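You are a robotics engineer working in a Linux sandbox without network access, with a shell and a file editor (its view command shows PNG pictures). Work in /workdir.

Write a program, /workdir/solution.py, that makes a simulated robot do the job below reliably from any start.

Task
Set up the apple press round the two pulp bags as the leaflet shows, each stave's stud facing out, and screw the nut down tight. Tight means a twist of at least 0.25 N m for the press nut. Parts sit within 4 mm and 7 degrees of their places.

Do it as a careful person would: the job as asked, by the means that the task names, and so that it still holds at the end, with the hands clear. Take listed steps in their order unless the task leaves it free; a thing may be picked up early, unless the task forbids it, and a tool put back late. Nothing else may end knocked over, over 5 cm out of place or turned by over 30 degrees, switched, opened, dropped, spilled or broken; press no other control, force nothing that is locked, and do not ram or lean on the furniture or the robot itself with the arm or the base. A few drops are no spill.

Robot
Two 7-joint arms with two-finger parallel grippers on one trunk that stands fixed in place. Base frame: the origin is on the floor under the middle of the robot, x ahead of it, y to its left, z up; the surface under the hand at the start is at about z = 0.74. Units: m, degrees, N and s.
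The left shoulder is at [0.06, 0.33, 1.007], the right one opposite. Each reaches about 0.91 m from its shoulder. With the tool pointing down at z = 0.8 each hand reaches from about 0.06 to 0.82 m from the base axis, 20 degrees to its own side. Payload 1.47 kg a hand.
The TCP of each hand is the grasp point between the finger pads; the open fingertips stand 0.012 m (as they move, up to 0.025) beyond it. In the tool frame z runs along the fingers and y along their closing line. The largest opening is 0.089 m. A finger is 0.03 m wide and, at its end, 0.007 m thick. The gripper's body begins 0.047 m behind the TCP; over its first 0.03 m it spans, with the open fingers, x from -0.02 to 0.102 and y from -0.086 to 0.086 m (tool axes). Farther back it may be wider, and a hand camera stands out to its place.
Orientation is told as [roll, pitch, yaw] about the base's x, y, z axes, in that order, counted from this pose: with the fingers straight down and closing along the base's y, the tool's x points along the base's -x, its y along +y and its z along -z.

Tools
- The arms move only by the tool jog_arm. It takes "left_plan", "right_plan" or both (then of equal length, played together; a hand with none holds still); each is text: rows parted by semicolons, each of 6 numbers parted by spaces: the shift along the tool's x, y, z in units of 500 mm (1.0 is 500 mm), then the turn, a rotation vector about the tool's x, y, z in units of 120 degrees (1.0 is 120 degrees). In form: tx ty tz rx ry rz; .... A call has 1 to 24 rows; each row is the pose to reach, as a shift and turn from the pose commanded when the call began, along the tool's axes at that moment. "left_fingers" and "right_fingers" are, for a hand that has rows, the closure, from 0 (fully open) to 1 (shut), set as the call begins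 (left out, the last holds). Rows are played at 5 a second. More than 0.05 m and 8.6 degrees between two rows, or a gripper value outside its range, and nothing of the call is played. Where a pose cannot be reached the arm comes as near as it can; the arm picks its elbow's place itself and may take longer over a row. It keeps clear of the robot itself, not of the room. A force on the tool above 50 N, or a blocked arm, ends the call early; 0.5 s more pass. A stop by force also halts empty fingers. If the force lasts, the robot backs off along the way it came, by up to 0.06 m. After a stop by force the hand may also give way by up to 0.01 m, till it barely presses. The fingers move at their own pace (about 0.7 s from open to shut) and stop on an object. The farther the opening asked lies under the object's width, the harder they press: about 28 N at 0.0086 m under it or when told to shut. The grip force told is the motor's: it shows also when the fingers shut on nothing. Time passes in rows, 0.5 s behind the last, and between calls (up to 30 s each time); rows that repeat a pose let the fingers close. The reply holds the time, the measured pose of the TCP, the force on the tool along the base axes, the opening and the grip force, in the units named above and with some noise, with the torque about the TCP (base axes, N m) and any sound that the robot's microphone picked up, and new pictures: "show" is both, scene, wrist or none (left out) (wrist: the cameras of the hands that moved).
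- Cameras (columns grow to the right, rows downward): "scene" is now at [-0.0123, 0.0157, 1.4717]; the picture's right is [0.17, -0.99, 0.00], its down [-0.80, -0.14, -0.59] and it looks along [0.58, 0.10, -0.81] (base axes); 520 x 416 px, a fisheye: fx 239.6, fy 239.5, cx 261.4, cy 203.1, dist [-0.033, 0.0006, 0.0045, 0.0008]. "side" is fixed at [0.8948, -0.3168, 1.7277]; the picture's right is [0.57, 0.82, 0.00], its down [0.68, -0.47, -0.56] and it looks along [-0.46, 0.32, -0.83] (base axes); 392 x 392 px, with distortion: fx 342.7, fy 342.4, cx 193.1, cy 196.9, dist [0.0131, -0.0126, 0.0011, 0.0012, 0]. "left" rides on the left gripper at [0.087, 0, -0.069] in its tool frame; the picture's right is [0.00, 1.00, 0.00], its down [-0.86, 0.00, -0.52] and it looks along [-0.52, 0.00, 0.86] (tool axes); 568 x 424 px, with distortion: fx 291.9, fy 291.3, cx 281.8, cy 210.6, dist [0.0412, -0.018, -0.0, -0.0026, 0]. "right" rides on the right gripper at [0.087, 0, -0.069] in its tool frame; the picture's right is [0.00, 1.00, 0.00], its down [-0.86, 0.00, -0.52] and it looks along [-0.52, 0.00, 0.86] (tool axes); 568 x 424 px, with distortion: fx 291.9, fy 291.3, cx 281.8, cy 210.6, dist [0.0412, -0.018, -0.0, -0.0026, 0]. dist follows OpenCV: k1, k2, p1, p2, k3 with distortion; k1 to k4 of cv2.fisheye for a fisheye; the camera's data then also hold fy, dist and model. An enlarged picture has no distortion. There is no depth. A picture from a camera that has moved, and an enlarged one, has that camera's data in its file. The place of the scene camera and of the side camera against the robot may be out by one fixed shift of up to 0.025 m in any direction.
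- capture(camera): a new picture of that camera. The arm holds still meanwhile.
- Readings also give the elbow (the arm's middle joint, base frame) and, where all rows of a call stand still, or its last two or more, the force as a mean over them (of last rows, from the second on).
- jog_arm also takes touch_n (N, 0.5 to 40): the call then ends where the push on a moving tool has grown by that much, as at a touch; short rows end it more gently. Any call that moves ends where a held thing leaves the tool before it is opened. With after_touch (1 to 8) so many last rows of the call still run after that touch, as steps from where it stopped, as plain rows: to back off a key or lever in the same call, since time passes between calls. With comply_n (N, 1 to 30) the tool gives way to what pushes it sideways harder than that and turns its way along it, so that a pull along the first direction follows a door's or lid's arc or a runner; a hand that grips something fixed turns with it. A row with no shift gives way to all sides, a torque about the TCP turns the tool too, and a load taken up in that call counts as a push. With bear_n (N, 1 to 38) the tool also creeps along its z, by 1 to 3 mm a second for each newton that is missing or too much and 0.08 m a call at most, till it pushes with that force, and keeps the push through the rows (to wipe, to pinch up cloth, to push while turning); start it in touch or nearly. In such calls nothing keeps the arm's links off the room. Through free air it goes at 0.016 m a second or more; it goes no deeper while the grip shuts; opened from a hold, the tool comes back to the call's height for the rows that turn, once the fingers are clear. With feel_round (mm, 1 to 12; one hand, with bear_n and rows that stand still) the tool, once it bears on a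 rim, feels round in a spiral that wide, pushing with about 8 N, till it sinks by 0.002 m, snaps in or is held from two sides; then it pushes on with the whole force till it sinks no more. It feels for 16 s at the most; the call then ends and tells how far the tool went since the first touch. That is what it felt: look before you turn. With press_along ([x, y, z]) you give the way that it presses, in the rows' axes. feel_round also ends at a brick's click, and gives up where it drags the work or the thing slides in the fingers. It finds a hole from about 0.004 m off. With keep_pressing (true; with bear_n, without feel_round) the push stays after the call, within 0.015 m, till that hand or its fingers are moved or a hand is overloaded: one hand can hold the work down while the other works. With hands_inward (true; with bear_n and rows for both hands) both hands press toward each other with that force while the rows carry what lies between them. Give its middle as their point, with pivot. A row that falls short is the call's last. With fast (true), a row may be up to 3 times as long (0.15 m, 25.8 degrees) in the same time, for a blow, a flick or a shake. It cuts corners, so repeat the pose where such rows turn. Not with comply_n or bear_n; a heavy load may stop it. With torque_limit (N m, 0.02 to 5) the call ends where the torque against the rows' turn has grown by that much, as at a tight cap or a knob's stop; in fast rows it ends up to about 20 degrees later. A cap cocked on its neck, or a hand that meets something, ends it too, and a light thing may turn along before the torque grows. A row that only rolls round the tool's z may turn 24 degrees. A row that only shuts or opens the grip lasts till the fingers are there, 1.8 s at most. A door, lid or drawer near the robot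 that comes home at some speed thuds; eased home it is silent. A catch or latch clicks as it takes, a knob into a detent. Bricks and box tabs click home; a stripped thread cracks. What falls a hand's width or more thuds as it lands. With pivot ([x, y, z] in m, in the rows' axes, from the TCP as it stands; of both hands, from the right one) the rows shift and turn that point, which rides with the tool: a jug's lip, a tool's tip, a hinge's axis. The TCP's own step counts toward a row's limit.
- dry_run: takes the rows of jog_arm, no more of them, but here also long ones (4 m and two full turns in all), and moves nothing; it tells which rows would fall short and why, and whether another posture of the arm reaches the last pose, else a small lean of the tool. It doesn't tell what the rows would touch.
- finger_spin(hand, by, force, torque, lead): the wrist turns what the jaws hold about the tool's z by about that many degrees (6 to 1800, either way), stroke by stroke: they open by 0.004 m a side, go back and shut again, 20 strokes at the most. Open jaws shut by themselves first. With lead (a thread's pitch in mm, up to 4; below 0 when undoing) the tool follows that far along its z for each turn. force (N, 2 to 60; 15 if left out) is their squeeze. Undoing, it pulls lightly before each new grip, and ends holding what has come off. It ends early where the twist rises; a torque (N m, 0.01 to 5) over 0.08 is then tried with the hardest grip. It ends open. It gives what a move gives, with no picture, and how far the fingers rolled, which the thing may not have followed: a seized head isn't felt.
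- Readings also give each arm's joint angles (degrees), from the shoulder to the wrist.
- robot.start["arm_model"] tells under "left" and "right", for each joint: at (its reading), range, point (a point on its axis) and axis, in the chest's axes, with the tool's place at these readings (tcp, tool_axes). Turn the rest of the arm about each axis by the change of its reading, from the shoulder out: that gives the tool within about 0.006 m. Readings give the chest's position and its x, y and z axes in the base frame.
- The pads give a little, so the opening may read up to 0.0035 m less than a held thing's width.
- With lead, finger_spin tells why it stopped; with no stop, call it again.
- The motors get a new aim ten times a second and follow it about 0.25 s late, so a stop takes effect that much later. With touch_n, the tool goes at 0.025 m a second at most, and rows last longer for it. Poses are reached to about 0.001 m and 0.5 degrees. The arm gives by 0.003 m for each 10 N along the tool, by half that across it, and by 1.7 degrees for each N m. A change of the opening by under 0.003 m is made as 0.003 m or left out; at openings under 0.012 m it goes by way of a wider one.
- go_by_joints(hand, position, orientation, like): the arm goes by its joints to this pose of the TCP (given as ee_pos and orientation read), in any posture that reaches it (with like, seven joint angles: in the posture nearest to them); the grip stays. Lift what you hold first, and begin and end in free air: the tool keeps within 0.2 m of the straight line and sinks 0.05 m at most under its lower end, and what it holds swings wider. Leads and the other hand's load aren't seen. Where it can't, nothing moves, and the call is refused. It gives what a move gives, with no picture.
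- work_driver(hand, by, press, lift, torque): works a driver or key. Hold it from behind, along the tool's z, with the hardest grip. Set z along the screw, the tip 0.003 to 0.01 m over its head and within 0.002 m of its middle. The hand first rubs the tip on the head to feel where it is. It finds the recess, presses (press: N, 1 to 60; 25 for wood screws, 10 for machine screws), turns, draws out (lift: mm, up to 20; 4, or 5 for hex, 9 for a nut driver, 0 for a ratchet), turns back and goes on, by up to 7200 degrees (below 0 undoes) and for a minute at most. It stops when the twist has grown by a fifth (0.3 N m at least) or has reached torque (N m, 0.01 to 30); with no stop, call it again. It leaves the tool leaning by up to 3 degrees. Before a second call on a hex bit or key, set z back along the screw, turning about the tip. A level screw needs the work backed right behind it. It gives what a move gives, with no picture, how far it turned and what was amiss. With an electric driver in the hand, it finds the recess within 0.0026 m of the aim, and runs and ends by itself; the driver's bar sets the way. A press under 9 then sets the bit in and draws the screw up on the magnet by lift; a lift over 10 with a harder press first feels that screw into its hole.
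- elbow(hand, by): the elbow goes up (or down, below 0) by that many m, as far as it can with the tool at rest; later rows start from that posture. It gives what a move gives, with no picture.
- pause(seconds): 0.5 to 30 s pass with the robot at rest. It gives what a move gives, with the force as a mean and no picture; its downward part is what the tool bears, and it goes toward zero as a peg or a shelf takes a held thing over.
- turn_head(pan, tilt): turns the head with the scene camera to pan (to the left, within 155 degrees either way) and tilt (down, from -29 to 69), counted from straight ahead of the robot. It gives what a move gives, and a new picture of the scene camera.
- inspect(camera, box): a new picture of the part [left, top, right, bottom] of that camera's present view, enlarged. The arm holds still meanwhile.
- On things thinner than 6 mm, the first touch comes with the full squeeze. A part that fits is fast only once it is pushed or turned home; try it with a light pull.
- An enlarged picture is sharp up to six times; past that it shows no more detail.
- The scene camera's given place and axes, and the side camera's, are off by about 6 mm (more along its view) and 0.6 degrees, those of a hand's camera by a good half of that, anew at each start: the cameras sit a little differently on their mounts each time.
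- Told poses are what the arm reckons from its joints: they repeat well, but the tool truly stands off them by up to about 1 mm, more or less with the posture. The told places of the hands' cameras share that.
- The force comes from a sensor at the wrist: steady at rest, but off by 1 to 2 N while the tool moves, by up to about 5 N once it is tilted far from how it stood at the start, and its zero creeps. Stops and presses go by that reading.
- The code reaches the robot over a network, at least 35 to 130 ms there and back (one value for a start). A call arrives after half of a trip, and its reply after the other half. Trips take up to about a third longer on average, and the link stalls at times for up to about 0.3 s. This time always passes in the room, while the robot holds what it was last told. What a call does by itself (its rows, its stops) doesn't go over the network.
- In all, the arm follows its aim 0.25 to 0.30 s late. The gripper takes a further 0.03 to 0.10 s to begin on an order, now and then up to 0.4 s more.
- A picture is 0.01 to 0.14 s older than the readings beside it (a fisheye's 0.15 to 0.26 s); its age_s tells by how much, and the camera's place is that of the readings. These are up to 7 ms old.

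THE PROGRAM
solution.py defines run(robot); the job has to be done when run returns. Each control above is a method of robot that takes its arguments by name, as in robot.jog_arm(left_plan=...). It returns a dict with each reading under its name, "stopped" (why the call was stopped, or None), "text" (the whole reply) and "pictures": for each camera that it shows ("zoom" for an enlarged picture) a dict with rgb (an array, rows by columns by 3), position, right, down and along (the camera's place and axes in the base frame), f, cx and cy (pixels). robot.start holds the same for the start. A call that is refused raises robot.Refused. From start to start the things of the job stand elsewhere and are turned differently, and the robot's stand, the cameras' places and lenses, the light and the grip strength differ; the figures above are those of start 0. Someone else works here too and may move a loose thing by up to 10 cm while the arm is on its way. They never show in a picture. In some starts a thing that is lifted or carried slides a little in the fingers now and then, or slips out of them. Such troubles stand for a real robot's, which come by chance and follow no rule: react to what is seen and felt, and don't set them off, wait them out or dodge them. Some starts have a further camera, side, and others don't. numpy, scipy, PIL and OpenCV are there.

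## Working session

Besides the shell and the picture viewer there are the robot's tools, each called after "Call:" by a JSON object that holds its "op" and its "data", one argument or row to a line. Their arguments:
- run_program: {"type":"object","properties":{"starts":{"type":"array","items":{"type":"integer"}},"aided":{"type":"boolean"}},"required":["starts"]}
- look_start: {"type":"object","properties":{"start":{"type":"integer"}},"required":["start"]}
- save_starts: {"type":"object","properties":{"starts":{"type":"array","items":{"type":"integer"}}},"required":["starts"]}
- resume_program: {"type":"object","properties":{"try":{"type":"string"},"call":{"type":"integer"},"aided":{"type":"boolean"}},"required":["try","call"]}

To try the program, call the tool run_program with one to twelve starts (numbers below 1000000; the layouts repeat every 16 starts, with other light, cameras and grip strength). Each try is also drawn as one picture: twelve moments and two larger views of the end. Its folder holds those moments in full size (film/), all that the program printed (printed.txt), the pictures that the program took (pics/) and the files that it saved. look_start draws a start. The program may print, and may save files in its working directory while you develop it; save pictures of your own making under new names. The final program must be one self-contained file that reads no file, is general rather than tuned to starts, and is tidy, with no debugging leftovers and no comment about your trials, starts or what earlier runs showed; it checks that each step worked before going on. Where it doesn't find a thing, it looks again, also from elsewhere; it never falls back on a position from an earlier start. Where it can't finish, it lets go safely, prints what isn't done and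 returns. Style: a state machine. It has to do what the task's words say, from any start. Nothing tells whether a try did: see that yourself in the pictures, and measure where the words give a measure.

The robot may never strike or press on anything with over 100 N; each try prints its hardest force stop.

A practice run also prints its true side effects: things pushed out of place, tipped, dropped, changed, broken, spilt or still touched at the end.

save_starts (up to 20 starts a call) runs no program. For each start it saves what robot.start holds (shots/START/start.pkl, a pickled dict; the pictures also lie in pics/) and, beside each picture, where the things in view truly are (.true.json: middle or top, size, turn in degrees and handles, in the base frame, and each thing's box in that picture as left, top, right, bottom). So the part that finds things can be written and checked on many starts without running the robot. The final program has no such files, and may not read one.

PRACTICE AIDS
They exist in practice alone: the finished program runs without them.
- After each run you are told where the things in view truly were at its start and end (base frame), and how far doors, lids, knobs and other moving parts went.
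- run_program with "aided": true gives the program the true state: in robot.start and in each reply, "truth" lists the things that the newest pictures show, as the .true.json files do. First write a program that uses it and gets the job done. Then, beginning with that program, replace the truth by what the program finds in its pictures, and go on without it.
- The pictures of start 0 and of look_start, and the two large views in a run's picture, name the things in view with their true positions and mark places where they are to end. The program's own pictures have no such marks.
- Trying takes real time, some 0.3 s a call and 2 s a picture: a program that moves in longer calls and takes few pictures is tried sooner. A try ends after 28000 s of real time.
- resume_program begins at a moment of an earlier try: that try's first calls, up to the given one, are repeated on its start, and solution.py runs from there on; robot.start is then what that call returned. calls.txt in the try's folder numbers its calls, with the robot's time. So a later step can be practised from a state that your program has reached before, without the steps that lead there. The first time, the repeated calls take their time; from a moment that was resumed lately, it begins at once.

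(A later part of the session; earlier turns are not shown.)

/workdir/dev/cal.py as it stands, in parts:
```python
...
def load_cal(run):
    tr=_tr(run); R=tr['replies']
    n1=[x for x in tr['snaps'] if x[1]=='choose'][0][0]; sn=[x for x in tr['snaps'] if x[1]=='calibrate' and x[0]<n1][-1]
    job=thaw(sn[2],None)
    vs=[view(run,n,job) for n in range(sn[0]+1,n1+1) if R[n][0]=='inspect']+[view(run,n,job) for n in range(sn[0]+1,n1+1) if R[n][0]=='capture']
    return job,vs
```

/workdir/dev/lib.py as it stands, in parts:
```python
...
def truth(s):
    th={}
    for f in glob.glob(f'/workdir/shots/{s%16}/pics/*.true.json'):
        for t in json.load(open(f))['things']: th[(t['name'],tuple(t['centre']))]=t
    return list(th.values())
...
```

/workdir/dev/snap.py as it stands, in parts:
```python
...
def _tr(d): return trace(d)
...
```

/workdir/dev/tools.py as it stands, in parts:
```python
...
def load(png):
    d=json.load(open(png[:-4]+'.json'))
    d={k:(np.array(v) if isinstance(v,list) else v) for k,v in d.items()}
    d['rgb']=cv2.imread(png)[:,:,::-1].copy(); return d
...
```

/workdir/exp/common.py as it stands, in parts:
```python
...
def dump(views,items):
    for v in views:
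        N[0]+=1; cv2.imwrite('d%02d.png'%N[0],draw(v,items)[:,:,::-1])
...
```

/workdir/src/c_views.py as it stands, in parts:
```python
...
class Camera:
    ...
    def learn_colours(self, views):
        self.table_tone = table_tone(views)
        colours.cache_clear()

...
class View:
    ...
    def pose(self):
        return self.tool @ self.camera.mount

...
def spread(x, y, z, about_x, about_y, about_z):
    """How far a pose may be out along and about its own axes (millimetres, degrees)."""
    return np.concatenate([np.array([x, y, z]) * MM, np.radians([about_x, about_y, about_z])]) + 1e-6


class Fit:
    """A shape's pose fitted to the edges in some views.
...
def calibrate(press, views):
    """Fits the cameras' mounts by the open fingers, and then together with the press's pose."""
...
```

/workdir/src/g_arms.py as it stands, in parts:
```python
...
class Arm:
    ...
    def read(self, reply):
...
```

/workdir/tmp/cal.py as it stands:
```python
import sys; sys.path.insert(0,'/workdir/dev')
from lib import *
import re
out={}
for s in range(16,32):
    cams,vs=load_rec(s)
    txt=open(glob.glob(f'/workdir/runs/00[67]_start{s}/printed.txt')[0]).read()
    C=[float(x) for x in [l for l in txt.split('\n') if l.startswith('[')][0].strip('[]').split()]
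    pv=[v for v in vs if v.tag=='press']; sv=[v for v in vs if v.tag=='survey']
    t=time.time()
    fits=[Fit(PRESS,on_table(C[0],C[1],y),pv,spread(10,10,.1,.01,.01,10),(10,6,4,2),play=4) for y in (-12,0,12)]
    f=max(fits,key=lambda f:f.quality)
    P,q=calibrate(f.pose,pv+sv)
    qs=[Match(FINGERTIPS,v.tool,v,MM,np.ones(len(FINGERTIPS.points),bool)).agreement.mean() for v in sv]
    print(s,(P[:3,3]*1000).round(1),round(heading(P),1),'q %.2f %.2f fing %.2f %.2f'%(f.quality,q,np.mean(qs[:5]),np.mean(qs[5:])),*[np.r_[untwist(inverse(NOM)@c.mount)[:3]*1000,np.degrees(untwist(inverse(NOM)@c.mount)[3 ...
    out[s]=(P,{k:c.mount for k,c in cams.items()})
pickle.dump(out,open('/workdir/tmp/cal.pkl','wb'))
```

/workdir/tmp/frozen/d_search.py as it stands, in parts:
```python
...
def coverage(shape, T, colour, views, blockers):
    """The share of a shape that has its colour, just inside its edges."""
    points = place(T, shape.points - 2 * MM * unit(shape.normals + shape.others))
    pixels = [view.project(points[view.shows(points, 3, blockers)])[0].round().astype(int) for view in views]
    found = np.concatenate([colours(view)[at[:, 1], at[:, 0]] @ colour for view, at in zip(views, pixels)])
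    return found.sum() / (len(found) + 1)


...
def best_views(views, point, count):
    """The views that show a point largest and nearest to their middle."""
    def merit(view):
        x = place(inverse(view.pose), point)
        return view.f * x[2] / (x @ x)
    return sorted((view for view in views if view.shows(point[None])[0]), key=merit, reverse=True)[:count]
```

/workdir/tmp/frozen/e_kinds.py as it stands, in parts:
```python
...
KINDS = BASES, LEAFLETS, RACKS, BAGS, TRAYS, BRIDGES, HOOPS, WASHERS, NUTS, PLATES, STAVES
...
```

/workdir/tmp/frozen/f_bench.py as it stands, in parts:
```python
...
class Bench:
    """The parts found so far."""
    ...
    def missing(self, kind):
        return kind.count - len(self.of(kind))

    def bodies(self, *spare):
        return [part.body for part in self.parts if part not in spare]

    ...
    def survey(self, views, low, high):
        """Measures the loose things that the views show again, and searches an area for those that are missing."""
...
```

```bash
cd /workdir && cat src/i_job.py src/z_run.py
```

```text
# ---------------------------------------------------------------- the job

# Where the left camera looks from and at, counted from the press, and how it is turned; the right one mirrors it.
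CLOSE_STATIONS = [((-0.03, 0.10, 0.33), 180), ((0.02, 0.06, 0.36), 70), ((-0.16, -0.04, 0.31), 220)]
WIDE_STATIONS = [((-0.15, 0.12, 0.43), (-0.18, 0.12, 0)), ((-0.04, 0.30, 0.43), (-0.06, 0.30, 0)),
                 ((0.12, 0.16, 0.43), (0.05, 0.18, 0)), ((0.02, 0.24, 0.43), (0.18, 0.16, 0)),
                 ((0.10, 0.50, 0.43), (0.08, 0.42, 0)), ((-0.15, 0.50, 0.43), (-0.18, 0.43, 0))]
SETBACKS_IN_A_ROW = 14
HOOP_WEIGHT, STAVE_SPREAD = 2.6, 1.7 * MM
TIGHT, MOST_STROKES, NUT_CLEARANCE = 0.45, 24, 72 * MM
SNUG, NUT_GRIP, NUT_DOWN = 0.25, (0, 0, 223 * MM), 196 * MM


class State(enum.Enum):
    """Each state is run by the job's method of that name, which gives the next one."""

    FIND_PRESS = enum.auto()
    CALIBRATE = enum.auto()
    SURVEY = enum.auto()
    RELOCATE = enum.auto()
    CHOOSE = enum.auto()
    LOOK = enum.auto()
    PICK = enum.auto()
    DRAG = enum.auto()
    CARRY = enum.auto()
    INSPECT = enum.auto()
    HAND_OVER = enum.auto()
    LINE_UP = enum.auto()
    SEAT = enum.auto()
    VERIFY = enum.auto()
    SET_DOWN = enum.auto()
    SCREW = enum.auto()
    REGRIP = enum.auto()
    TIGHTEN = enum.auto()
    CHECK_NUT = enum.auto()
    RECOVER = enum.auto()
    FINISH = enum.auto()
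    DONE = enum.auto()


class Job:
    """The state machine. A state that fails raises a Setback, which leads to RECOVER."""

    def __init__(self, robot):
        self.bench = Bench()
        self.arms = left, right = Arm(robot, 'left', self.bench), Arm(robot, 'right', self.bench)
        left.other, right.other = right, left
        self.planner = Planner(self.bench, self.arms)
        self.seats, self.plan, self.unsure_spot, self.doubted = [], None, None, None
        self.setbacks = self.surveys = self.parts_seen = self.strokes = self.idle_twist = 0
        self.calibrated = self.relocated = self.tight = False

    def run(self, state=State.FIND_PRESS):
        while state is not State.DONE:
            try:
                state = getattr(self, state.name.lower())()
            except Setback as setback:
                print(f'{state.name}: {setback}')
                self.setbacks += 1
                state = State.RECOVER if self.setbacks <= SETBACKS_IN_A_ROW else State.FINISH

    @property
    def holder(self):
        return next((arm for arm in self.arms if arm.held), None)

    def open_steps(self):
        """The leaflet's steps that are still to do, each with the seats that are left."""
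        filled = [(part.kind, part.seat) for part in self.bench.parts]
        steps = [(kind, [seat for seat in seats if (kind, seat) not in filled]) for kind, seats in STEPS]
        return [(kind, seats) for kind, seats in steps if seats]

    def park(self):
        """Sends both arms home, beginning with one that has a way."""
        with contextlib.suppress(Setback):
            self.arms[0].go_home()
        for arm in self.arms[::-1]:
            arm.go_home()

    def sidestep(self):
        """A shift of the cameras that differs from each look round to the next."""
        self.surveys += 1
        return turn(Z, 137 * self.surveys)[:3, :3] @ [0.06, 0, -0.03] * (self.surveys > 2)

    def press_views(self, arm, aside=0):
        middle, mirror = self.bench.press.pose[:3, 3], np.array([1, arm.sign, 1])
        arm.ready_to_look()
        return [arm.picture(middle + 0.07 * Z, 0.125) for eye, yaw in CLOSE_STATIONS
                if arm.aim(middle + mirror * np.add(eye, aside), middle + 0.07 * Z, arm.sign * yaw)]

    def wide_views(self, arm, aside):
        middle, mirror = self.bench.press.pose[:3, 3], np.array([1, arm.sign, 1])
        return [arm.picture() for eye, target in WIDE_STATIONS
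                if arm.aim(middle + mirror * (eye + aside), middle + mirror * (target + aside * [1, 1, 0]), 180)]

    def near_views(self, spot, aside):
        arm = self.arms[int(spot[1] < self.bench.press.pose[1, 3])]
        arm.ready_to_look()
        spot = np.array([*spot[:2], TABLE + 0.02])
        return [arm.picture() for offset in level(circle(0.11, 3, 180), 0.36)
                if arm.aim(spot + offset * [1, arm.sign, 1] + aside, spot, 180)]

    def search(self, views, middle, reach):
        self.bench.survey(views, middle[:2] - reach, middle[:2] + reach)

    # ------------------------------------------------------------ finding things

    def find_press(self):
        self.park()
        aside, views = self.sidestep(), []
        for arm in self.arms:
            arm.ready_to_look()
            if not arm.aim(aside + [0.40, arm.sign * 0.28, 1.2], aside * [2, 3, 0] + [0.52, arm.sign * 0.03, TABLE], 180):
                raise Setback(f'the {arm.side} arm cannot look over the bench')
            views.append(arm.picture())
            arm.camera.learn_colours(views[-1:])
        self.bench.find_press(views)
        return State.CALIBRATE

    def calibrate(self):
        """Measures the press and the cameras' mounts from many sides, and finds all the other things."""
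        middle, aside, close, wide = self.bench.press.pose[:3, 3], self.sidestep(), [], []
        for arm in self.arms[::-1]:
            close += self.press_views(arm, aside * [0.5, 0.5, -0.5])
            wide += self.wide_views(arm, aside)
        self.bench.press.pose, quality = calibrate(self.bench.press.pose, close + wide)
        if quality < 0.6:
            raise Setback('the pictures of the press base do not agree')
        for arm in self.arms:
            arm.camera.learn_colours([view for view in wide if view.camera is arm.camera])
        self.search(wide, middle + 0.03 * X, [0.38, 0.7])
        self.calibrated, self.parts_seen = True, len(self.bench.parts)
        return State.CHOOSE

    def survey(self):
        """Looks round the spot that is in doubt; over the whole bench if there is none or that doesn't help."""
        spot, self.unsure_spot, aside = self.unsure_spot, None, self.sidestep()
        if spot is not None:
            self.search(self.near_views(spot, aside / 2), spot, 0.24)
            return State.SURVEY if len(self.bench.parts) < self.parts_seen else State.CHOOSE
        close, wide = [], []
        for arm in self.arms:
            close += self.press_views(arm)
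            wide += self.wide_views(arm, aside)
        self.bench.find_press(close)
        self.search(wide, self.bench.press.pose[:3, 3] + 0.03 * X, [0.38, 0.7])
        self.parts_seen = len(self.bench.parts)
        return State.CHOOSE

    def relocate(self):
        """Finds the press again with the free hand's camera."""
        self.plan, self.relocated = None, True
        self.bench.find_press(self.press_views(self.holder.other))
        return State.CARRY

    # ------------------------------------------------------------ taking a part

    def choose(self):
        """Plans to take a part for the next step; else to draw one clear, or to lay aside what is next to one."""
        kind, self.seats = next(iter(self.open_steps()), (NUTS, []))
        parts = self.bench.strays()[:1] or (self.bench.loose(kind) if self.seats else self.bench.of(NUTS))
        if parts and parts[0].kind is not kind:
            kind, self.seats = parts[0].kind, []
        if not parts:
            raise Setback(f'no {kind.name} is in sight')
        self.plan = self.planner.pick(parts, self.seats)[1] or self.planner.drag(parts, self.seats)[1]
        if not self.plan:
            self.plan, self.seats = self.planner.pick(self.bench.neighbours(parts), [])[1], []
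        if not self.plan:
            raise Setback(f'no {kind.name} can be reached')
        return State.LOOK

    def look(self):
        """Measures the chosen part from above it."""
        arm, part, tool, posture, way, opening = self.plan[:6]
        arm.other.go_home()
        if arm.opening > opening + 3 * MM:
            arm.fingers(opening)
        arm.travel(way[:1], postures=[posture])
        before, view = part.pose, arm.picture(part.middle, part.shape.radius + 0.035)
        if not self.bench.refit(part, [view]):
            raise Setback(f'the {part.kind.name} is not where it was')
        distance, angle = apart(part.pose @ inverse(before) @ tool, tool)
        if distance > 12 * MM or angle > 12:
            return State.CHOOSE
        if isinstance(self.plan, Drag):
            return State.DRAG
        found = self.planner.approach(arm, part, self.plan.grasp, arm.trace([tool], arm.joints))
        if not found:
            raise Setback(f'the {part.kind.name} has less room than it seemed')
        self.plan = found[1]
        return State.PICK

    def pick(self):
        arm, part, _, _, way, opening, grasp = self.plan
        if arm.ease_in(way, opening) > 2.5 * MM:
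            raise Setback(f'the fingers met something on their way to the {part.kind.name}')
        self.bench.vacated.append(part.middle[:2])
        idle_twist = arm.moment[2]
        arm.grip(part, grasp.width)
        if part.seat is not None:
            self.idle_twist = idle_twist
            return State.SCREW
        arm.leave()
        return State.CARRY

    def drag(self):
        arm, part, tool, _, way, opening, by = self.plan
        arm.ease_in(way, opening)
        if not arm.feel(raised(tool, -0.01), 3, 2 * MM):
            raise Setback(f'the fingers found no {part.kind.name} to draw')
        arm.play([arm.tool, *line(arm.tool, shift(by) @ arm.tool, 5 * MM)], bear_n=6)
        part.pose = shift(by) @ part.pose
        arm.leave()
        self.unsure_spot, self.setbacks = part.middle, self.setbacks + 1
        return State.SURVEY

    # ------------------------------------------------------------ bringing it to its seat

    def carry(self):
        """Decides how the part in hand gets to a seat."""
        arm, self.plan = self.holder, None
        part = arm.held
        if self.seats:
            self.plan = self.planner.seating(arm, part.kind, arm.hold, arm.width, self.seats, part)[1]
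            if self.plan:
                return State.INSPECT if part.kind is STAVES and not part.stud_seen else State.LINE_UP
        if self.seats and part.kind is STAVES:
            self.plan = self.planner.hand_over(arm, self.seats)[1]
        return State.HAND_OVER if self.plan else State.SET_DOWN

    def check_stave(self, view):
        """Measures the stave in hand and looks for its stud; tells whether that is where it was taken to be."""
        arm = self.holder
        arm.measure_load(view)
        before = arm.held.pose
        find_stud(arm.held, [view], [arm.body], resting=False)
        arm.take(arm.held, arm.width)
        return apart(before, arm.held.pose)[1] < 90

    def inspect(self):
        """Shows the other camera the face of the stave that is likeliest to have the stud."""
        arm, self.plan = self.holder, None
        stave, other = arm.held, arm.other
        other.go_home()
        spots = self.planner.meeting_spots(other)
        facing = [2 * (1 - unit(other.chain.points[1] + 0.3 * X - T[:3, 3]) @ T[:3, 0]) for T in spots]
        arm.travel([T @ inverse(arm.hold) for T in spots], facing + np.sin(np.arange(len(spots)) * self.setbacks))
        sights = unit([(1, y, z) for y in (0, 0.6, -0.6) for z in (0.6, 0, -0.6)]) @ stave.pose[:3, :3].T
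        studs = place(inverse(arm.tool) @ stave.pose, [STUD, STUD * [1, 1, -1]])
        hidden = [arm.body[0].hides(place(inverse(arm.tool), stave.middle + 0.2 * sight), studs) @ [3, 0.5]
                  for sight in sights]
        other.look(stave.middle, sights, 0.2, np.array(hidden))
        self.check_stave(other.picture(stave.middle, 0.07))
        if not stave.stud_seen:
            raise Setback('the stud was not on the side that was looked at')
        return State.CARRY

    def hand_over(self):
        giver, stave, tool, posture, grasp, taker_posture = self.plan
        taker, opening = giver.other, grasp.width + 2 * PASSING_SLACK
        if not giver.is_at(tool):
            taker.go_home()
            giver.travel([tool], postures=[posture])
        if abs(taker.opening - opening) > 0.03:
            taker.fingers(opening)
        stand_off = backed(stave.pose @ grasp.pose, STAND_OFF)
        taker.travel([stand_off], postures=[taker.trace([stand_off], taker_posture)])
        if not self.check_stave(taker.picture(stave.middle, 0.07)):
            return State.CARRY
        if not stave.stud_seen:
            return State.INSPECT
        tool = stave.pose @ grasp.pose
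        if not can_pass(inverse(giver.hold), giver.width, grasp) or apart(backed(tool, STAND_OFF), stand_off)[0] > 0.02:
            raise Setback('the stave has slid in the fingers')
        if taker.ease_in([backed(tool, STAND_OFF / 2), tool], opening) > 2.5 * MM:
            raise Setback('the fingers met something on their way to the stave')
        taker.grip(stave, grasp.width)
        giver.fingers(giver.width + 2 * PASSING_SLACK)
        giver.move(backed(giver.tool, STAND_OFF))
        return State.CARRY

    def side_view(self, arm):
        """The other camera's view of the press and the load over it, shifted to show the press where it is."""
        other, target = arm.other, arm.held.middle - 0.04 * Z
        sights = np.vstack([level(circle(1, 12, heading(arm.tool)), height) for height in (0.7, 1.2)])
        other.look(target, sights, 0.27, 4 * abs(sights @ arm.tool[:3, 0]) + 2 * (sights @ arm.tool[:3, 0] < -0.1))
        view = other.picture(target, 0.11)
        if (shown := self.bench.press_as_shown(view, [arm.body])) is not None:
            view.tool = self.bench.press.pose @ inverse(shown) @ view.tool
        return view

    def line_up(self):
        """Brings the part over its seat, and measures both in one picture."""
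        arm, part, _, posture, _, _, T = self.plan
        kind = part.kind
        arm.other.go_home()
        over = self.bench.press.pose @ T @ shift(kind.entry) @ inverse(arm.hold)
        arm.travel([over], postures=[arm.trace([over], posture)])
        view = arm.picture((part.middle + place(self.bench.press.pose @ T, kind.shape.middle)) / 2,
                           max(kind.shape.radius + 0.04, 0.085))
        before, fit = part.pose, arm.measure_load(view)
        if (press := self.bench.press_as_shown(view)) is not None:
            self.bench.move_press(press)
        elif not self.relocated:
            return State.RELOCATE
        if kind is HOOPS:
            arm.measure_load(view, self.side_view(arm))
        if kind is STAVES and part is not self.doubted and has_slid(before, fit, view):
            self.doubted, part.stud_seen = part, False
            return State.INSPECT
        tool = raised(self.bench.press.pose @ T @ inverse(arm.hold), kind.drop)
        if Mover(arm.width, self.bench.bodies(part)).room(tool, MM) < 0:
            raise Setback(f'the {kind.name} has slid too far in the fingers')
        return State.SEAT

    def lower(self, goal):
        """Lowers the part in hand by feel; tells whether it has come to rest."""
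        arm = self.holder
        tool = goal @ inverse(arm.hold)
        if arm.held.kind is HOOPS:
            return not arm.feel(raised(tool, 3.5 * MM), 3, 3 * MM) and arm.settle(goal, HOOP_WEIGHT)
        if arm.held.kind is STAVES:
            # The studs reach only just under the hoop, so each stave is stood against its socket's outer wall.
            outer = shift(STAVE_SPREAD * goal[:3, 0]) @ tool
            return arm.feel(raised(outer, -5 * MM), 5, 4 * MM, [raised(tool, 9 * MM), raised(outer, 5 * MM)])
        return arm.feel(raised(tool, -5 * MM), 5, 4 * MM)

    def seat(self):
        """Lowers the part into its seat, feeling round for a hole where it stops short, and lets go of it."""
        arm, part, _, _, opening, seat, T = self.plan
        kind, goal = part.kind, self.bench.press.pose @ T
        arm.move(raised(goal @ inverse(arm.hold), kind.entry[2]), speed=0.08)
        self.idle_twist, self.relocated = arm.moment[2], False
        at_rest = self.lower(goal)
        if kind in (STAVES, BRIDGES, WASHERS) and (part.pose - goal)[2, 3] > kind.leeway:
            arm.play([arm.tool] * 2, bear_n=8, feel_round=3)
            note('   round', mm(inverse(goal) @ part.pose), arm.force, arm.moment)
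            if kind is STAVES and (part.pose - goal)[2, 3] < kind.leeway:
                at_rest = self.lower(part.pose)
        height = (part.pose - goal)[2, 3]
        if not at_rest or height > kind.leeway:
            arm.move(raised(arm.tool, kind.entry[2] - height), speed=0.08)
            part.stud_seen = False
            raise Setback(f'the {kind.name} stopped {height / MM:.0f} mm over its seat')
        part.seat = seat
        if kind is NUTS:
            return State.SCREW
        arm.release(opening)
        part.pose = goal
        arm.leave()
        return State.VERIFY

    def verify(self):
        """Checks that the part has stayed in its seat."""
        arm, part = self.plan[:2]
        goal, views = part.pose, [arm.picture(part.middle, part.shape.radius + 0.02)]
        if not self.bench.is_seated(part, goal, views):
            for sight in level(circle(0.35, 2, 90), 1):
                arm.look(part.middle, [sight], 0.26)
                views.append(arm.picture(part.middle, part.shape.radius + 0.03))
            if not self.bench.is_seated(part, goal, views):
                part.seat = None
                raise Setback(f'the {part.kind.name} does not sit right')
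        if part.kind is STAVES and stud_mark(goal, views, self.bench.bodies(part)) < BRASS:
            part.seat, part.stud_seen = None, False
            find_stud(part, views, self.bench.bodies(part))
            raise Setback('the stave does not have its stud out')
        self.plan, self.setbacks = None, 0
        return State.CHOOSE

    def set_down(self):
        """Lays the part in hand on a free spot."""
        arm = self.holder
        self.setbacks += 1
        self.plan = self.planner.clearing(arm, self.seats)[1]
        if not self.plan:
            raise Setback(f'there is no free spot for the {arm.held.kind.name}')
        _, part, tool, posture, opening = self.plan[:5]
        arm.other.go_home()
        arm.travel([raised(tool, 0.03)], postures=[arm.trace([raised(tool, 0.03)], posture)])
        arm.feel(raised(tool, -0.02), 4)
        arm.release(opening)
        arm.leave()
        self.plan, self.unsure_spot = None, part.middle
        return State.SURVEY

    # ------------------------------------------------------------ screwing the nut down

    def screw(self):
        """Turns the nut by half a turn about the spindle; in small steps from where the twist rises."""
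        arm, press, start = self.holder, self.bench.press.pose, self.holder.tool
        rows = [press @ turn(Z, -angle) @ inverse(press) @ start for angle in np.linspace(0, 180, 24)[1:]]
        if arm.play(rows, bear_n=3, torque_limit=SNUG) or arm.moment[2] - self.idle_twist > SNUG / 2:
            note('   snug', -heading(arm.tool @ inverse(start)), arm.tool[:3, 3] / MM, arm.force, arm.moment, arm.opening / MM)
            return State.TIGHTEN
        note('   stroke', (arm.held.pose[2, 3] - TABLE) / MM, arm.tool[:3, 3] / MM, arm.force, arm.moment, arm.opening / MM)
        self.bench.move_press(shift(*(arm.tool - rows[-1])[:2, 3] / 2, 0) @ press)
        return State.REGRIP

    def tighten(self):
        """Turns the nut on in small steps, reading the twist at rest."""
        arm = self.holder
        for _ in range(12):
            twist = arm.wrench(arm.tool @ turn(Z, 6))[5] - self.idle_twist
            note('   creep', heading(arm.tool), arm.tool[:3, 3] / MM, arm.force, arm.moment, arm.opening / MM, twist)
            if twist > TIGHT:
                return State.CHECK_NUT
        return State.REGRIP

    def regrip(self):
        """Opens the fingers clear of the nut's wings, goes back by half a turn and takes it again."""
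        arm, nut = self.holder, self.holder.held
        self.strokes += 1
        if self.strokes > MOST_STROKES:
            return State.FINISH
        arm.release(NUT_CLEARANCE)
        upright = frame(place(self.bench.press.pose, NUT_GRIP), arm.tool[:3, 1], -Z)
        arm.play([arm.tool @ inverse(T) for T in STROKE[1:]])
        arm.move(upright @ inverse(STROKE[-1]))
        self.idle_twist = arm.moment[2]
        arm.grip(nut, arm.width)
        return State.SCREW

    def check_nut(self):
        """Lets go of the nut, and sees whether it has come down on to the washer."""
        arm, nut = self.holder, self.holder.held
        arm.release(NUT_CLEARANCE)
        arm.leave()
        views = [arm.picture(nut.middle, 0.05)]
        nut.pose = max((Fit(NUT, raised(nut.pose, by), views, spread(1, 1, 4, 1, 1, 10), blockers=self.bench.bodies(nut))
                        for by in (0, 5 * MM, 10 * MM)), key=lambda fit: fit.quality).pose
        note('   nut at', (nut.pose[2, 3] - TABLE) / MM, [round(f.quality, 2) for f in FITS[-3:]])
        if nut.pose[2, 3] > TABLE + NUT_DOWN:
            raise Setback('the nut is stiff before it is down')
        self.tight = True
        return State.FINISH

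    # ------------------------------------------------------------ after a setback, and at the end

    def recover(self):
        """Gets both hands into free air, and goes on with what is held or with a fresh look."""
        if self.plan:
            self.planner.failed.append(self.plan.tool)
            self.plan, self.unsure_spot = None, self.plan.part.middle
        self.arms[0].call('pause', seconds=0.5)
        if self.holder and self.holder.held.seat is not None:
            self.holder.release(NUT_CLEARANCE)
        for arm in sorted(self.arms, key=lambda arm: arm.held is not None):
            arm.leave()
        if self.holder:
            self.unsure_spot = None
            return State.SET_DOWN if self.setbacks % 5 == 0 else State.CARRY
        return State.SURVEY if self.calibrated else State.FIND_PRESS

    def finish(self):
        """Lets go of what is held, gets the hands clear, and tells what isn't done."""
        self.seats = []
        with contextlib.suppress(Setback):
            if self.holder and self.holder.held.seat is not None:
                self.holder.release(NUT_CLEARANCE)
            if self.holder:
                self.set_down()
        with contextlib.suppress(Setback):
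            if arm := self.holder:
                arm.feel(raised(arm.tool, TABLE - arm.tool[2, 3]), 4)
                arm.release(arm.width + 0.01)
        for step in (*(arm.leave for arm in self.arms), self.park):
            with contextlib.suppress(Setback):
                step()
        left = [f'{len(seats)} x {kind.name} not set' for kind, seats in self.open_steps()]
        left += [] if self.tight else ['nut not tight']
        print('Not done: ' + ', '.join(left) + '.' if left else 'The press is set up and the nut is tight.')
        return State.DONE


def run(robot):
    Job(robot).run()
```

```bash
cd /workdir && cat dev/bench.py dev/benchall.sh dev/cal.py dev/snap.py dev/ed.py dev/build.py dev/lg.sh dev/dev_run.py exp/survey.py
```

```text
"""bench.py RUN...: detection on recorded first surveys"""
exec(open('/workdir/dev/snap.py').read())
NM={'pulp bag':'bag','press hoop':'hoop','bridge block':'bridge'}
def load_survey(run):
    tr=_tr(run); R=tr['replies']
    sn=[x for x in tr['snaps'] if x[1]=='choose'][0]; n0=[x[0] for x in tr['snaps'] if x[1]=='calibrate' and x[0]<sn[0]][-1]
    job=thaw(sn[2],None)
    wide=[view(run,n,job) for n in range(n0+1,sn[0]+1) if R[n][0]=='capture']
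    th={}
    for n in range(1,sn[0]+1):
        for t in R[n][2].get('truth') or []: th[tuple(np.round(t['centre'],2))]=t
    return job,wide,list(th.values())
def detect(run):
    job,wide,th=load_survey(run)
    for c in dict.fromkeys(v.camera for v in wide): c.learn_colours([v for v in wide if v.camera is c])
    b=Bench(); b.press.pose=job.bench.press.pose; mid=b.press.pose[:3,3]+.03*X; t0=time.process_time()
    b.survey(wide,mid[:2]-[.38,.7],mid[:2]+[.38,.7])
    return b,wide,th,time.process_time()-t0
if __name__=='__main__':
    def note(*a): pass
    for run in sys.argv[1:]:
        b,wide,th,cpu=detect(run); out=[]
        for k in KINDS[1:]:
            if b.missing(k): out.append(f'MISSING {k.name} {b.missing(k)}')
        qs=[]
        for p in b.parts[1:]:
            f=Fit(p.shape,p.pose,best_views(wide,p.middle,6),spread(1,1,1,.5,.5,.5),(1.5,1),b.bodies(p)); c=coverage(p.shape,p.pose,p.kind.colour,best_views(wide,p.middle,6),b.bodies(p))
            ts=[t for t in th if NM.get(t['name'],t['name'])==p.kind.name]
            if ts:
                d=min(np.linalg.norm(np.array(t['centre'])-p.middle) for t in ts)
                if d>.008: out.append(f'OFF {p.kind.name} {(p.middle*1000).round()} {d*1000:.0f}')
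            if not ts or f.quality<.7 or c<.5: qs.append(f'{p.kind.name[:4]} {f.quality*100:.0f}/{c*100:.0f}')
        print(run[:3],run[9:],f'{cpu:.0f}s',*out,'|',*qs,flush=True)
        pickle.dump([(p.kind.name,p.pose) for p in b.parts],open(f'/workdir/tmp/found_{run}.pkl','wb'))
#!/bin/bash
cd /workdir; export OMP_NUM_THREADS=1
ls runs | grep "${1:-^032\|^030\|^029\|^014}" | xargs -P 2 -n 3 python3 dev/bench.py 2>&1 | sort
exec(open('/workdir/dev/snap.py').read())
def load_cal(run):
    tr=_tr(run); R=tr['replies']
    n1=[x for x in tr['snaps'] if x[1]=='choose'][0][0]; sn=[x for x in tr['snaps'] if x[1]=='calibrate' and x[0]<n1][-1]
    job=thaw(sn[2],None)
    vs=[view(run,n,job) for n in range(sn[0]+1,n1+1) if R[n][0]=='inspect']+[view(run,n,job) for n in range(sn[0]+1,n1+1) if R[n][0]=='capture']
    return job,vs
"""helpers to look into a snapshot: job=snap('tmp/mock/16',66,'seat')"""
import sys,os; sys.path.insert(0,'/workdir/dev')
exec(compile(open('/workdir/dev/lib.py').read(),'/workdir/dev/lib.py','exec'))
exec(compile(open('/workdir/dev/dev_run.py').read(),'/workdir/dev/dev_run.py','exec'))
def note(*a): print(*[round(float(x),3) if isinstance(x,(float,np.floating)) else x for x in a])
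def folder(d): return d if os.path.isdir(d) else glob.glob(f'/workdir/runs/{d}*')[0]
def trace(d): return pickle.load(open(folder(d)+'/trace.pkl','rb'))
def snap(d,n,name=None):
    sn=[x for x in trace(d)['snaps'] if x[0]==n and name in (None,x[1])][0]
    return thaw(sn[2],None)
from tools import pic_files
@functools.cache
def _tr(d): return trace(d)
def readings(d,n):
    R=_tr(d)['replies']
    while 'left_opening' not in R[n][2]: n-=1
    return R[n][2]
def view(d,n,job):
    kw=_tr(d)['replies'][n][1]; r=readings(d,n); arm=job.arms[kw['camera']=='right']
    return View(load(pic_files(folder(d))[n]),arm.camera,tool_of(r,arm.side),r[arm.side+'_opening'])
def over(v,items,k=2,r=1.,blockers=()):
    im=cv2.resize(v.rgb,None,fx=k,fy=k,interpolation=cv2.INTER_CUBIC)
    for i,(sh,T) in enumerate(items): draw(im,v,sh,T,[(0,255,255),(0,255,0),(255,0,255)][i%3],k,blockers,r)
    return im
def sub(f,a,b,n=1):
    s=open(f).read(); assert s.count(a)==n,(f,a,s.count(a)); open(f,'w').write(s.replace(a,b))
def between(f,a,b,new):
    s=open(f).read(); i=s.index(a); j=s.index(b,i); open(f,'w').write(s[:i]+new+s[j:])
GEO,MOD,VIEW,SEARCH,K,B,A,P,J=['/workdir/src/'+n+'.py' for n in 'a_geometry b_models c_views d_search e_kinds f_bench g_arms h_plans i_job'.split()]
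D,M='/workdir/dev/dev_run.py','/workdir/dev/mock.py'
"""build.py [final] [exp.py] [resume=RUN:CALL[:state]]: joins src parts into solution.py"""
import sys,glob,pickle,base64
parts=sorted(glob.glob('/workdir/src/[a-y]_*.py'))
parts+=['/workdir/src/z_run.py'] if 'final' in sys.argv else ['/workdir/dev/dev_run.py']+[a for a in sys.argv[1:] if a.endswith('.py')]
s=''.join(open(f).read() for f in parts)
for a in sys.argv[1:]:
    if a.startswith('resume='):
        run,n,*name=a[7:].split(':')
        snaps=pickle.load(open(glob.glob(f'/workdir/runs/{run}*/trace.pkl')[0],'rb'))['snaps']
        snap=[x for x in snaps if x[0]==int(n)]
        snap=([x for x in snap if name and x[1]==name[0]] or snap)[0]
        snap=(snap[0],name[0] if name else snap[1],snap[2]); print('resume at',snap[:2])
        s=s.replace('RESUME = None','RESUME = %r'%base64.b85encode(pickle.dumps(snap)))
compile(s,'solution.py','exec')
open('/workdir/solution.py','w').write(s); print(len(s.splitlines()),'lines')
#!/bin/bash
# lg.sh RUN [from to]: compact log
d=$(ls -d /workdir/runs/$1* 2>/dev/null | head -1); [ -d "$1" ] && d=$1
awk -v a=${2:-0} -v b=${3:-99999} '/^\[[0-9]+ /{n=substr($1,2)+0} n>=a&&n<=b' $d/log.txt | grep -v "force on the tool changed by as much\|stop [0-9]* touch\|\] CARRY\|\] CHOOSE\|\] PICK\|\] VERIFY\|\] RECOVER" | sed 's/np.float64//g; s/  */ /g; s/\[ /[/g; s/ c 0.0 n/ n/; s/ cpu=/,/; s/ opening / o/' | cut -c1-${W:-170}


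# ---- development harness (not part of the final program)
import base64, io, pickle, time, traceback, zlib
np.set_printoptions(precision=2, suppress=True, linewidth=220)
RESUME = None
STOP_AFTER = None
LOG = []


class Tap:
    def __init__(self, robot, n=0):
        self.robot, self.n, self.t, self.replies = robot, n, robot.start['t'], {}
        self.start, self.Refused = robot.start, robot.Refused

    def __getattr__(self, name):
        def call(**kw):
            try:
                r = getattr(self.robot, name)(**kw)
            except self.Refused as e:
                note('   REFUSED', name, e); self.replies.setdefault(('refused', self.n), []).append((name, str(e), kw)); raise
            self.n += 1; self.t = r.get('t', self.t)
            self.replies[self.n] = (name, kw, {k: v for k, v in r.items() if k != 'pictures'}, list(r.get('pictures') or {}))
            if r.get('stopped'): note('   stop', self.n, r['stopped'][:150])
            if 'sound' in r.get('text', '') or 'heard' in r.get('text', ''): note('   SOUND', self.n, [l for l in r['text'].splitlines() if 'sound' in l or 'heard' in l])
            return r
        return call


def note(*a):
    line = ' '.join(str(round(float(x), 3)) if isinstance(x, (float, np.floating)) else str(x) for x in a)
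    LOG.append(line)
    with open('log.txt', 'a') as f: f.write(line + '\n')


def mm(T):
    x = untwist(T); return np.r_[x[:3] * 1000, np.degrees(x[3:])].round(1)


def _truth(arm):
    t = arm.robot.replies[arm.robot.n][2].get('truth') or []
    h = [x for x in t if 'hoop' in x['name']]; s = [x for x in t if x['name'] == 'stave']
    if not h or len(s) < 10: return ''
    c = np.array([x['centre'] for x in s])[:, :2] * 1000; m = c.mean(0)
    o = np.argsort(np.degrees(np.arctan2(*(c - m).T[::-1])) % 360)
    return f"{(np.array(h[0]['centre']) * 1000).round()} {h[0]['tilt']} {''.join(str(s[i]['tilt']) for i in o)} r {np.linalg.norm(c - m, axis=1).mean():.2f}"


def _statics():
    out = {}
    for k in KINDS:
        out[id(k)] = ('kind', k.name); out[id(k.shape)] = ('shape', k.name)
        for i, g in enumerate(k.grasps): out[id(g)] = ('grasp', k.name, i)
    return out


def freeze(job):
    st = _statics()
    class P(pickle.Pickler):
        def persistent_id(self, o):
            if o is job.arms[0].robot: return ('robot',)
            if isinstance(o, type) and globals().get(o.__name__) is o: return ('class', o.__name__)
            return st.get(id(o))
    f = io.BytesIO(); P(f).dump(job); return zlib.compress(f.getvalue())


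def thaw(data, robot):
    kinds = {k.name: k for k in KINDS}
    class U(pickle.Unpickler):
        def persistent_load(self, p):
            if p[0] == 'robot': return robot
            if p[0] == 'class': return globals()[p[1]]
            k = kinds[p[1]]
            return k if p[0] == 'kind' else k.shape if p[0] == 'shape' else k.grasps[min(p[2], len(k.grasps) - 1)]
    return U(io.BytesIO(zlib.decompress(data))).load()


def tell_plan(p):
    if p is None: return ''
    s = f'{type(p).__name__} {p.arm.side[0]} {p.part.kind.name} at {(p.part.middle*1000).round().astype(int)} tip {(place(inverse(p.part.pose), p.tool[:3,3])*1000).round().astype(int) if type(p).__name__ in ("Pick","Drag") else (p.tool[:3,3]*1000).round().astype(int)} z {p.tool[:3,2]}'
    for k in ('opening', 'seat', 'by'):
        if hasattr(p, k): s += f' {k} {np.round(getattr(p, k), 3) if getattr(p, k) is not None else None}'
    if hasattr(p, 'way'): s += f' way {len(p.way)}'
    return s


SNAPS, FITS = [], []


def _wrap_state(name):
    inner = getattr(Job, name)
    def state(self):
        tap = self.arms[0].robot
        SNAPS.append((tap.n, name, freeze(self)))
        note(f'[{tap.n} t={tap.t:.0f} cpu={time.process_time():.0f}]', name.upper(), tell_plan(self.plan) if name in ('look', 'hand_over', 'line_up') else '')
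        if STOP_AFTER and STOP_AFTER(self, name): return State.DONE
        try:
            return inner(self)
        except Setback as e:
            note('   SETBACK', e); raise
    setattr(Job, name, state)


for _s in State:
    if _s is not State.DONE: _wrap_state(_s.name.lower())


def _wrap(owner, name, tell):
    inner = owner[name] if isinstance(owner, dict) else getattr(owner, name)
    def f(*a, **k):
        first = len(FITS); before = tell(*a) if tell else None
        try:
            r = inner(*a, **k)
        except Setback:
            r = 'setback'; raise
        finally:
            best = max(FITS[first:], key=lambda f: f.merit, default=None)
            if before: before(locals().get('r'), best)
            del FITS[first:]
        return r
    owner.__setitem__(name, f) if isinstance(owner, dict) else setattr(owner, name, f)


_fit_init = Fit.__init__
def _fit(self, *a, **k):
    _fit_init(self, *a, **k); FITS.append(self)
Fit.__init__ = _fit


def _moved(label, part):
    T = part.pose
    return lambda r, f: note('  ', label, part.kind.name, r if isinstance(r, (bool, np.bool_, str)) else '', *(('q', f.quality, 'c', f.cover, 'n', f.count, mm(inverse(T) @ f.pose)) if f else ()))


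def _parts(b):
    def tell(r, f):
        note('   found', ' '.join(f'{k.name[:5]}:{len(b.of(k))}' for k in KINDS), 'MISSING ' + ','.join(k.name for k in KINDS if b.missing(k)) if any(map(b.missing, KINDS)) else '')
    return tell


_wrap(Bench, 'refit', lambda b, p, v: _moved('refit', p) if len(v) == 1 else (lambda r, f, m=_moved('refit', p): r or m(r, f)))
_wrap(Bench, 'press_as_shown', lambda b, *a: _moved('press', b.press))
_wrap(Bench, 'is_seated', lambda b, p, *a: _moved('seated', p))
_wrap(Bench, 'survey', lambda b, *a: _parts(b))
_wrap(Arm, 'measure_load', lambda a, *v: _moved('load', a.held))
_wrap(Arm, 'grip', lambda a, p, w: lambda r, f: note('   grip', a.opening * 1000, a.force, a.other.force))
_wrap(Arm, 'feel', lambda a, g, *k: lambda r, f: note('   feel', r, mm(inverse(g) @ a.tool), a.force, a.moment))
_wrap(Arm, 'ease_in', lambda a, w, o: lambda r, f: note('   ease', mm(inverse(w[-1]) @ a.tool), a.force))
_wrap(globals(), 'calibrate', lambda p, v: lambda r, f: note('   calibrate', r[1], r[0][:3, 3] * 1000, heading(r[0]), *[mm(inverse(c.told) @ c.mount) for c in dict.fromkeys(w.camera for w in v)]))
_wrap(globals(), 'find_stud', lambda s, v, b: (lambda r, f, T=s.pose: note('   stud', s.stud_seen, 'flip', round(apart(T, s.pose)[1]), np.array([stud_mark(s.pose @ t, v, b) for t in STAVE_TWINS]))) if len(v) == 1 else None)


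def run(robot):
    if RESUME:
        n, name, data = pickle.loads(base64.b85decode(RESUME))
        tap = Tap(robot, n); job = thaw(data, tap); state = State[name.upper()]
    else:
        tap = Tap(robot); job = Job(tap); state = State.FIND_PRESS
    try:
        job.run(state)
    except Exception:
        note(traceback.format_exc()); print(traceback.format_exc()[-1200:])
    finally:
        note('END', tap.n, tap.t, time.process_time())
        SNAPS.append((tap.n, 'finish', freeze(job)))
        pickle.dump(dict(snaps=SNAPS, replies=tap.replies), open('trace.pkl', 'wb'))
    return job


Job.search = lambda *a: None
STOP_AFTER = lambda job, name: name == 'choose'
```

```bash
cd /workdir && cat dev/lib.py | head -60; ls runs | tr '\n' ' '
```

```text
import glob, sys, pickle, json, time
sys.path.insert(0,'/workdir/dev')
for f in sorted(glob.glob(__import__('os').environ.get('SRC','/workdir/src')+'/[a-y]_*.py')): exec(compile(open(f).read(),f,'exec'))
from tools import save, grid, load
R0=np.diag([-1.,1,-1])
def tool_of(r,side): return pose(Rotation.from_euler('xyz',r[side+'_orientation'],degrees=True).as_matrix()@R0,r[side+'_ee_pos'])
NOM=pose(np.array([[0,1,0],[-0.8556,0,-0.5176],[-0.5176,0,0.8556]]).T,[0.087,0,-0.069])
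def told_of(p): return pose(Rotation.from_matrix(np.column_stack([p['right'],p['down'],p['along']])).as_matrix(),p['position'])
def load_rec(s):
    rec=pickle.load(open(glob.glob(f'/workdir/runs/00[67]_start{s}/rec.pkl')[0],'rb'))
    cams={}; vs=[]
    for r in rec:
        T=told_of(r['pic'])@inverse(NOM)
        if r['side'] not in cams: cams[r['side']]=Camera(r['pic'],T)
        v=View(r['pic'],cams[r['side']],T,0.0889); v.side=r['side']; v.tag=r['tag']; vs.append(v)
    return cams,vs
def truth(s):
    th={}
    for f in glob.glob(f'/workdir/shots/{s%16}/pics/*.true.json'):
        for t in json.load(open(f))['things']: th[(t['name'],tuple(t['centre']))]=t
    return list(th.values())
def draw(im,view,shape,T,col=(0,255,255),scale=1,blockers=(),r=1.0):
    ok=visible_edges(shape,T,view,blockers)
    for p in view.project(place(T,shape.points[ok]))[0]:
        p=(p+.5)*scale-.5
        cv2.circle(im,(int(p[0]*16),int(p[1]*16)),int(16*r),col,-1,cv2.LINE_AA,4)
    return im
def load_cal(s):
    cal=pickle.load(open('/workdir/tmp/cal.pkl','rb'))
    cams,vs=load_rec(s)
    for k in cams: cams[k].mount=cal[s][1][k]
    return cal[s][0],cams,vs
def onz(v,uv,z):
    d=v.pose[:3,:3]@np.r_[(np.array(uv,float)-v.centre)/v.f,1]; e=v.pose[:3,3]
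    return e+d*(z-e[2])/d[2]
def tri(vs,uvs):
    M=np.zeros((3,3));b=np.zeros(3)
    for v,uv in zip(vs,uvs):
        d=unit(v.pose[:3,:3]@np.r_[(np.array(uv,float)-v.centre)/v.f,1]);Q=np.eye(3)-np.outer(d,d);M+=Q;b+=Q@v.pose[:3,3]
    P=np.linalg.solve(M,b); return P,np.array([np.linalg.norm(v.project(P)[0]-uv) for v,uv in zip(vs,uvs)])
def crop(v,P,half,scale):
    u=v.project(np.array(P))[0].round().astype(int)
    M=np.array([[scale,0,(half-u[0]+.5)*scale-.5],[0,scale,(half-u[1]+.5)*scale-.5]],float)
    return cv2.warpAffine(v.rgb,M,(2*half*scale,2*half*scale),flags=cv2.INTER_CUBIC),M
def cropdraw(v,P,half,scale,items,r=1.0):
    im,M=crop(v,P,half,scale)
    for shape,T in items:
        ok=visible_edges(shape,T,v,())
        for p in v.project(place(T,shape.points[ok]))[0]:
            p=M@np.r_[p,1]; cv2.circle(im,(int(p[0]*16),int(p[1]*16)),int(16*r),(0,255,255),-1,cv2.LINE_AA,4)
    return im
def edges_of(*pieces): return joined(*[hull_edges(p) for p in pieces])
def pfit(build,p0,Ts,viewsets,names=None,reaches=(4,3,2,1.5,1,1),step=3.0,allowed=None,prior=5.0,blockers=None):
    """build(p)->(pieces,edges); poses Ts (one per view set) and parameters fitted together"""
    p=np.array(p0,float); Ts=list(Ts); n=len(p)
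    allowed=spread(5,5,.01,.001,.001,5) if allowed is None else allowed
    for reach in reaches:
        pcs,ed=build(p); sh=Shape(pcs,ed,step)
        cnt=[len(spaced(a,b,step)) for a,b,_,_ in ed]
        def pts(q): return np.vstack([a+(np.arange(c)[:,None]+.5)/c*(b-a) for (a,b,_,_),c in zip(build(q)[1],cnt)])*MM
002_start0 003_start0 004_start0 005_start0 006_start16 006_start17 006_start18 006_start19 007_start20 007_start21 007_start22 007_start23 007_start24 007_start25 007_start26 007_start27 007_start28 007_start29 007_start30 007_start31 008_start0 009_start0 010_start0 011_start0 012_start0 012_start3 013_start3 014_start0 014_start5 015_start0 016_start0 017_start0 018_start0 019_start0 020_start0 021_start0 022_start0 023_start0 024_start0 025_start0 026_start0 027_start0 028_start0 029_start1 029_start2 030_start1 030_start2 031_start2 032_start100 032_start101 032_start102 032_start103 032_start104 032_start105 032_start106 032_start107 032_start108 032_start109 032_start110 032_start111 
```

```bash
cd /workdir && cat > dev/bench.py <<'EOF'
"""bench.py RUN...: detection on recorded first surveys (recalibrated, cached)"""
exec(open('/workdir/dev/cal.py').read())
NM={'pulp bag':'bag','press hoop':'hoop','bridge block':'bridge'}
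def load_survey(run,fresh=False):
    job,vs=load_cal(run); tr=_tr(run); R=tr['replies']
    cams=[a.camera for a in job.arms]; f=f'/workdir/tmp/cal_{run}.pkl'
    if fresh or not os.path.exists(f):
        press,q=calibrate(job.bench.press.pose,vs)
        pickle.dump((press,q,[c.mount for c in cams]),open(f,'wb'))
    press,q,mounts=pickle.load(open(f,'rb'))
    for c,m in zip(cams,mounts): c.mount=m
    wide=[v for v in vs if abs(v.f-v.camera.f)<1]
    for c in cams: c.learn_colours([v for v in wide if v.camera is c])
    st=int(run.split('start')[1])
    return press,wide,truth(st)
def detect(run):
    press,wide,th=load_survey(run)
    b=Bench(); b.press.pose=press; mid=b.press.pose[:3,3]+.03*X; t0=time.process_time()
    b.survey(wide,mid[:2]-[.38,.7],mid[:2]+[.38,.7])
    return b,wide,th,time.process_time()-t0
if __name__=='__main__':
    def note(*a): pass
    for run in sys.argv[1:]:
        b,wide,th,cpu=detect(run); out=[]
        for k in KINDS[1:]:
            if b.missing(k): out.append(f'MISSING {k.name} {b.missing(k)}')
        qs=[]
        for p in b.parts[1:]:
            f=Fit(p.shape,p.pose,best_views(wide,p.middle,6),spread(1,1,1,.5,.5,.5),(1.5,1),b.bodies(p)); c=coverage(p.shape,p.pose,p.kind.colour,best_views(wide,p.middle,6),b.bodies(p))
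            ts=[t for t in th if NM.get(t['name'],t['name'])==p.kind.name]
            if ts:
                d=min(np.linalg.norm(np.array(t['centre'])-p.middle) for t in ts)
                if d>.008: out.append(f'OFF {p.kind.name} {(p.middle*1000).round()} {d*1000:.0f}')
            if f.quality<.7 or c<.5: qs.append(f'{p.kind.name[:4]} {f.quality*100:.0f}/{c*100:.0f}')
        print(run[:3],run[9:],f'{cpu:.0f}s',*out,'|',*qs,flush=True)
        pickle.dump([(p.kind.name,p.pose) for p in b.parts],open(f'/workdir/tmp/found_{run}.pkl','wb'))
EOF
ls shots | tr '\n' ' '; time dev/benchall.sh '^032\|^030'
```

```text
0 1 10 11 12 13 14 15 2 3 4 5 6 7 8 9 030 1 25s MISSING leaflet 1 MISSING tray 1 OFF stave [571. 159. 755.] 101 | bag 64/85 bag 63/83 stav 67/90 rack 87/46
030 2 16s | leaf 51/52
032 100 14s |
032 101 13s | bag 68/85 nut 65/97 stav 69/99
032 102 16s |
032 103 15s | bag 67/74 bag 70/74 tray 57/61 nut 69/97
032 104 16s | leaf 68/84 bag 65/85 hoop 68/68 wash 68/83 nut 59/98 half 68/94 half 67/80 stav 68/98 stav 67/96 stav 64/96 stav 57/98
032 105 15s MISSING washer 1 | nut 65/96
032 106 14s | leaf 43/45
032 107 12s |
032 108 15s | bag 70/84
032 109 22s MISSING leaflet 1 MISSING bag 1 | rack 78/48 hoop 61/62 nut 64/98 stav 77/48 stav 73/40 bag 65/44
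032 110 22s MISSING bag 1 | bag 68/80
032 111 17s | bag 65/80 bag 67/67
real	2m29.931s
user	4m32.286s
sys	0m1.981s
```

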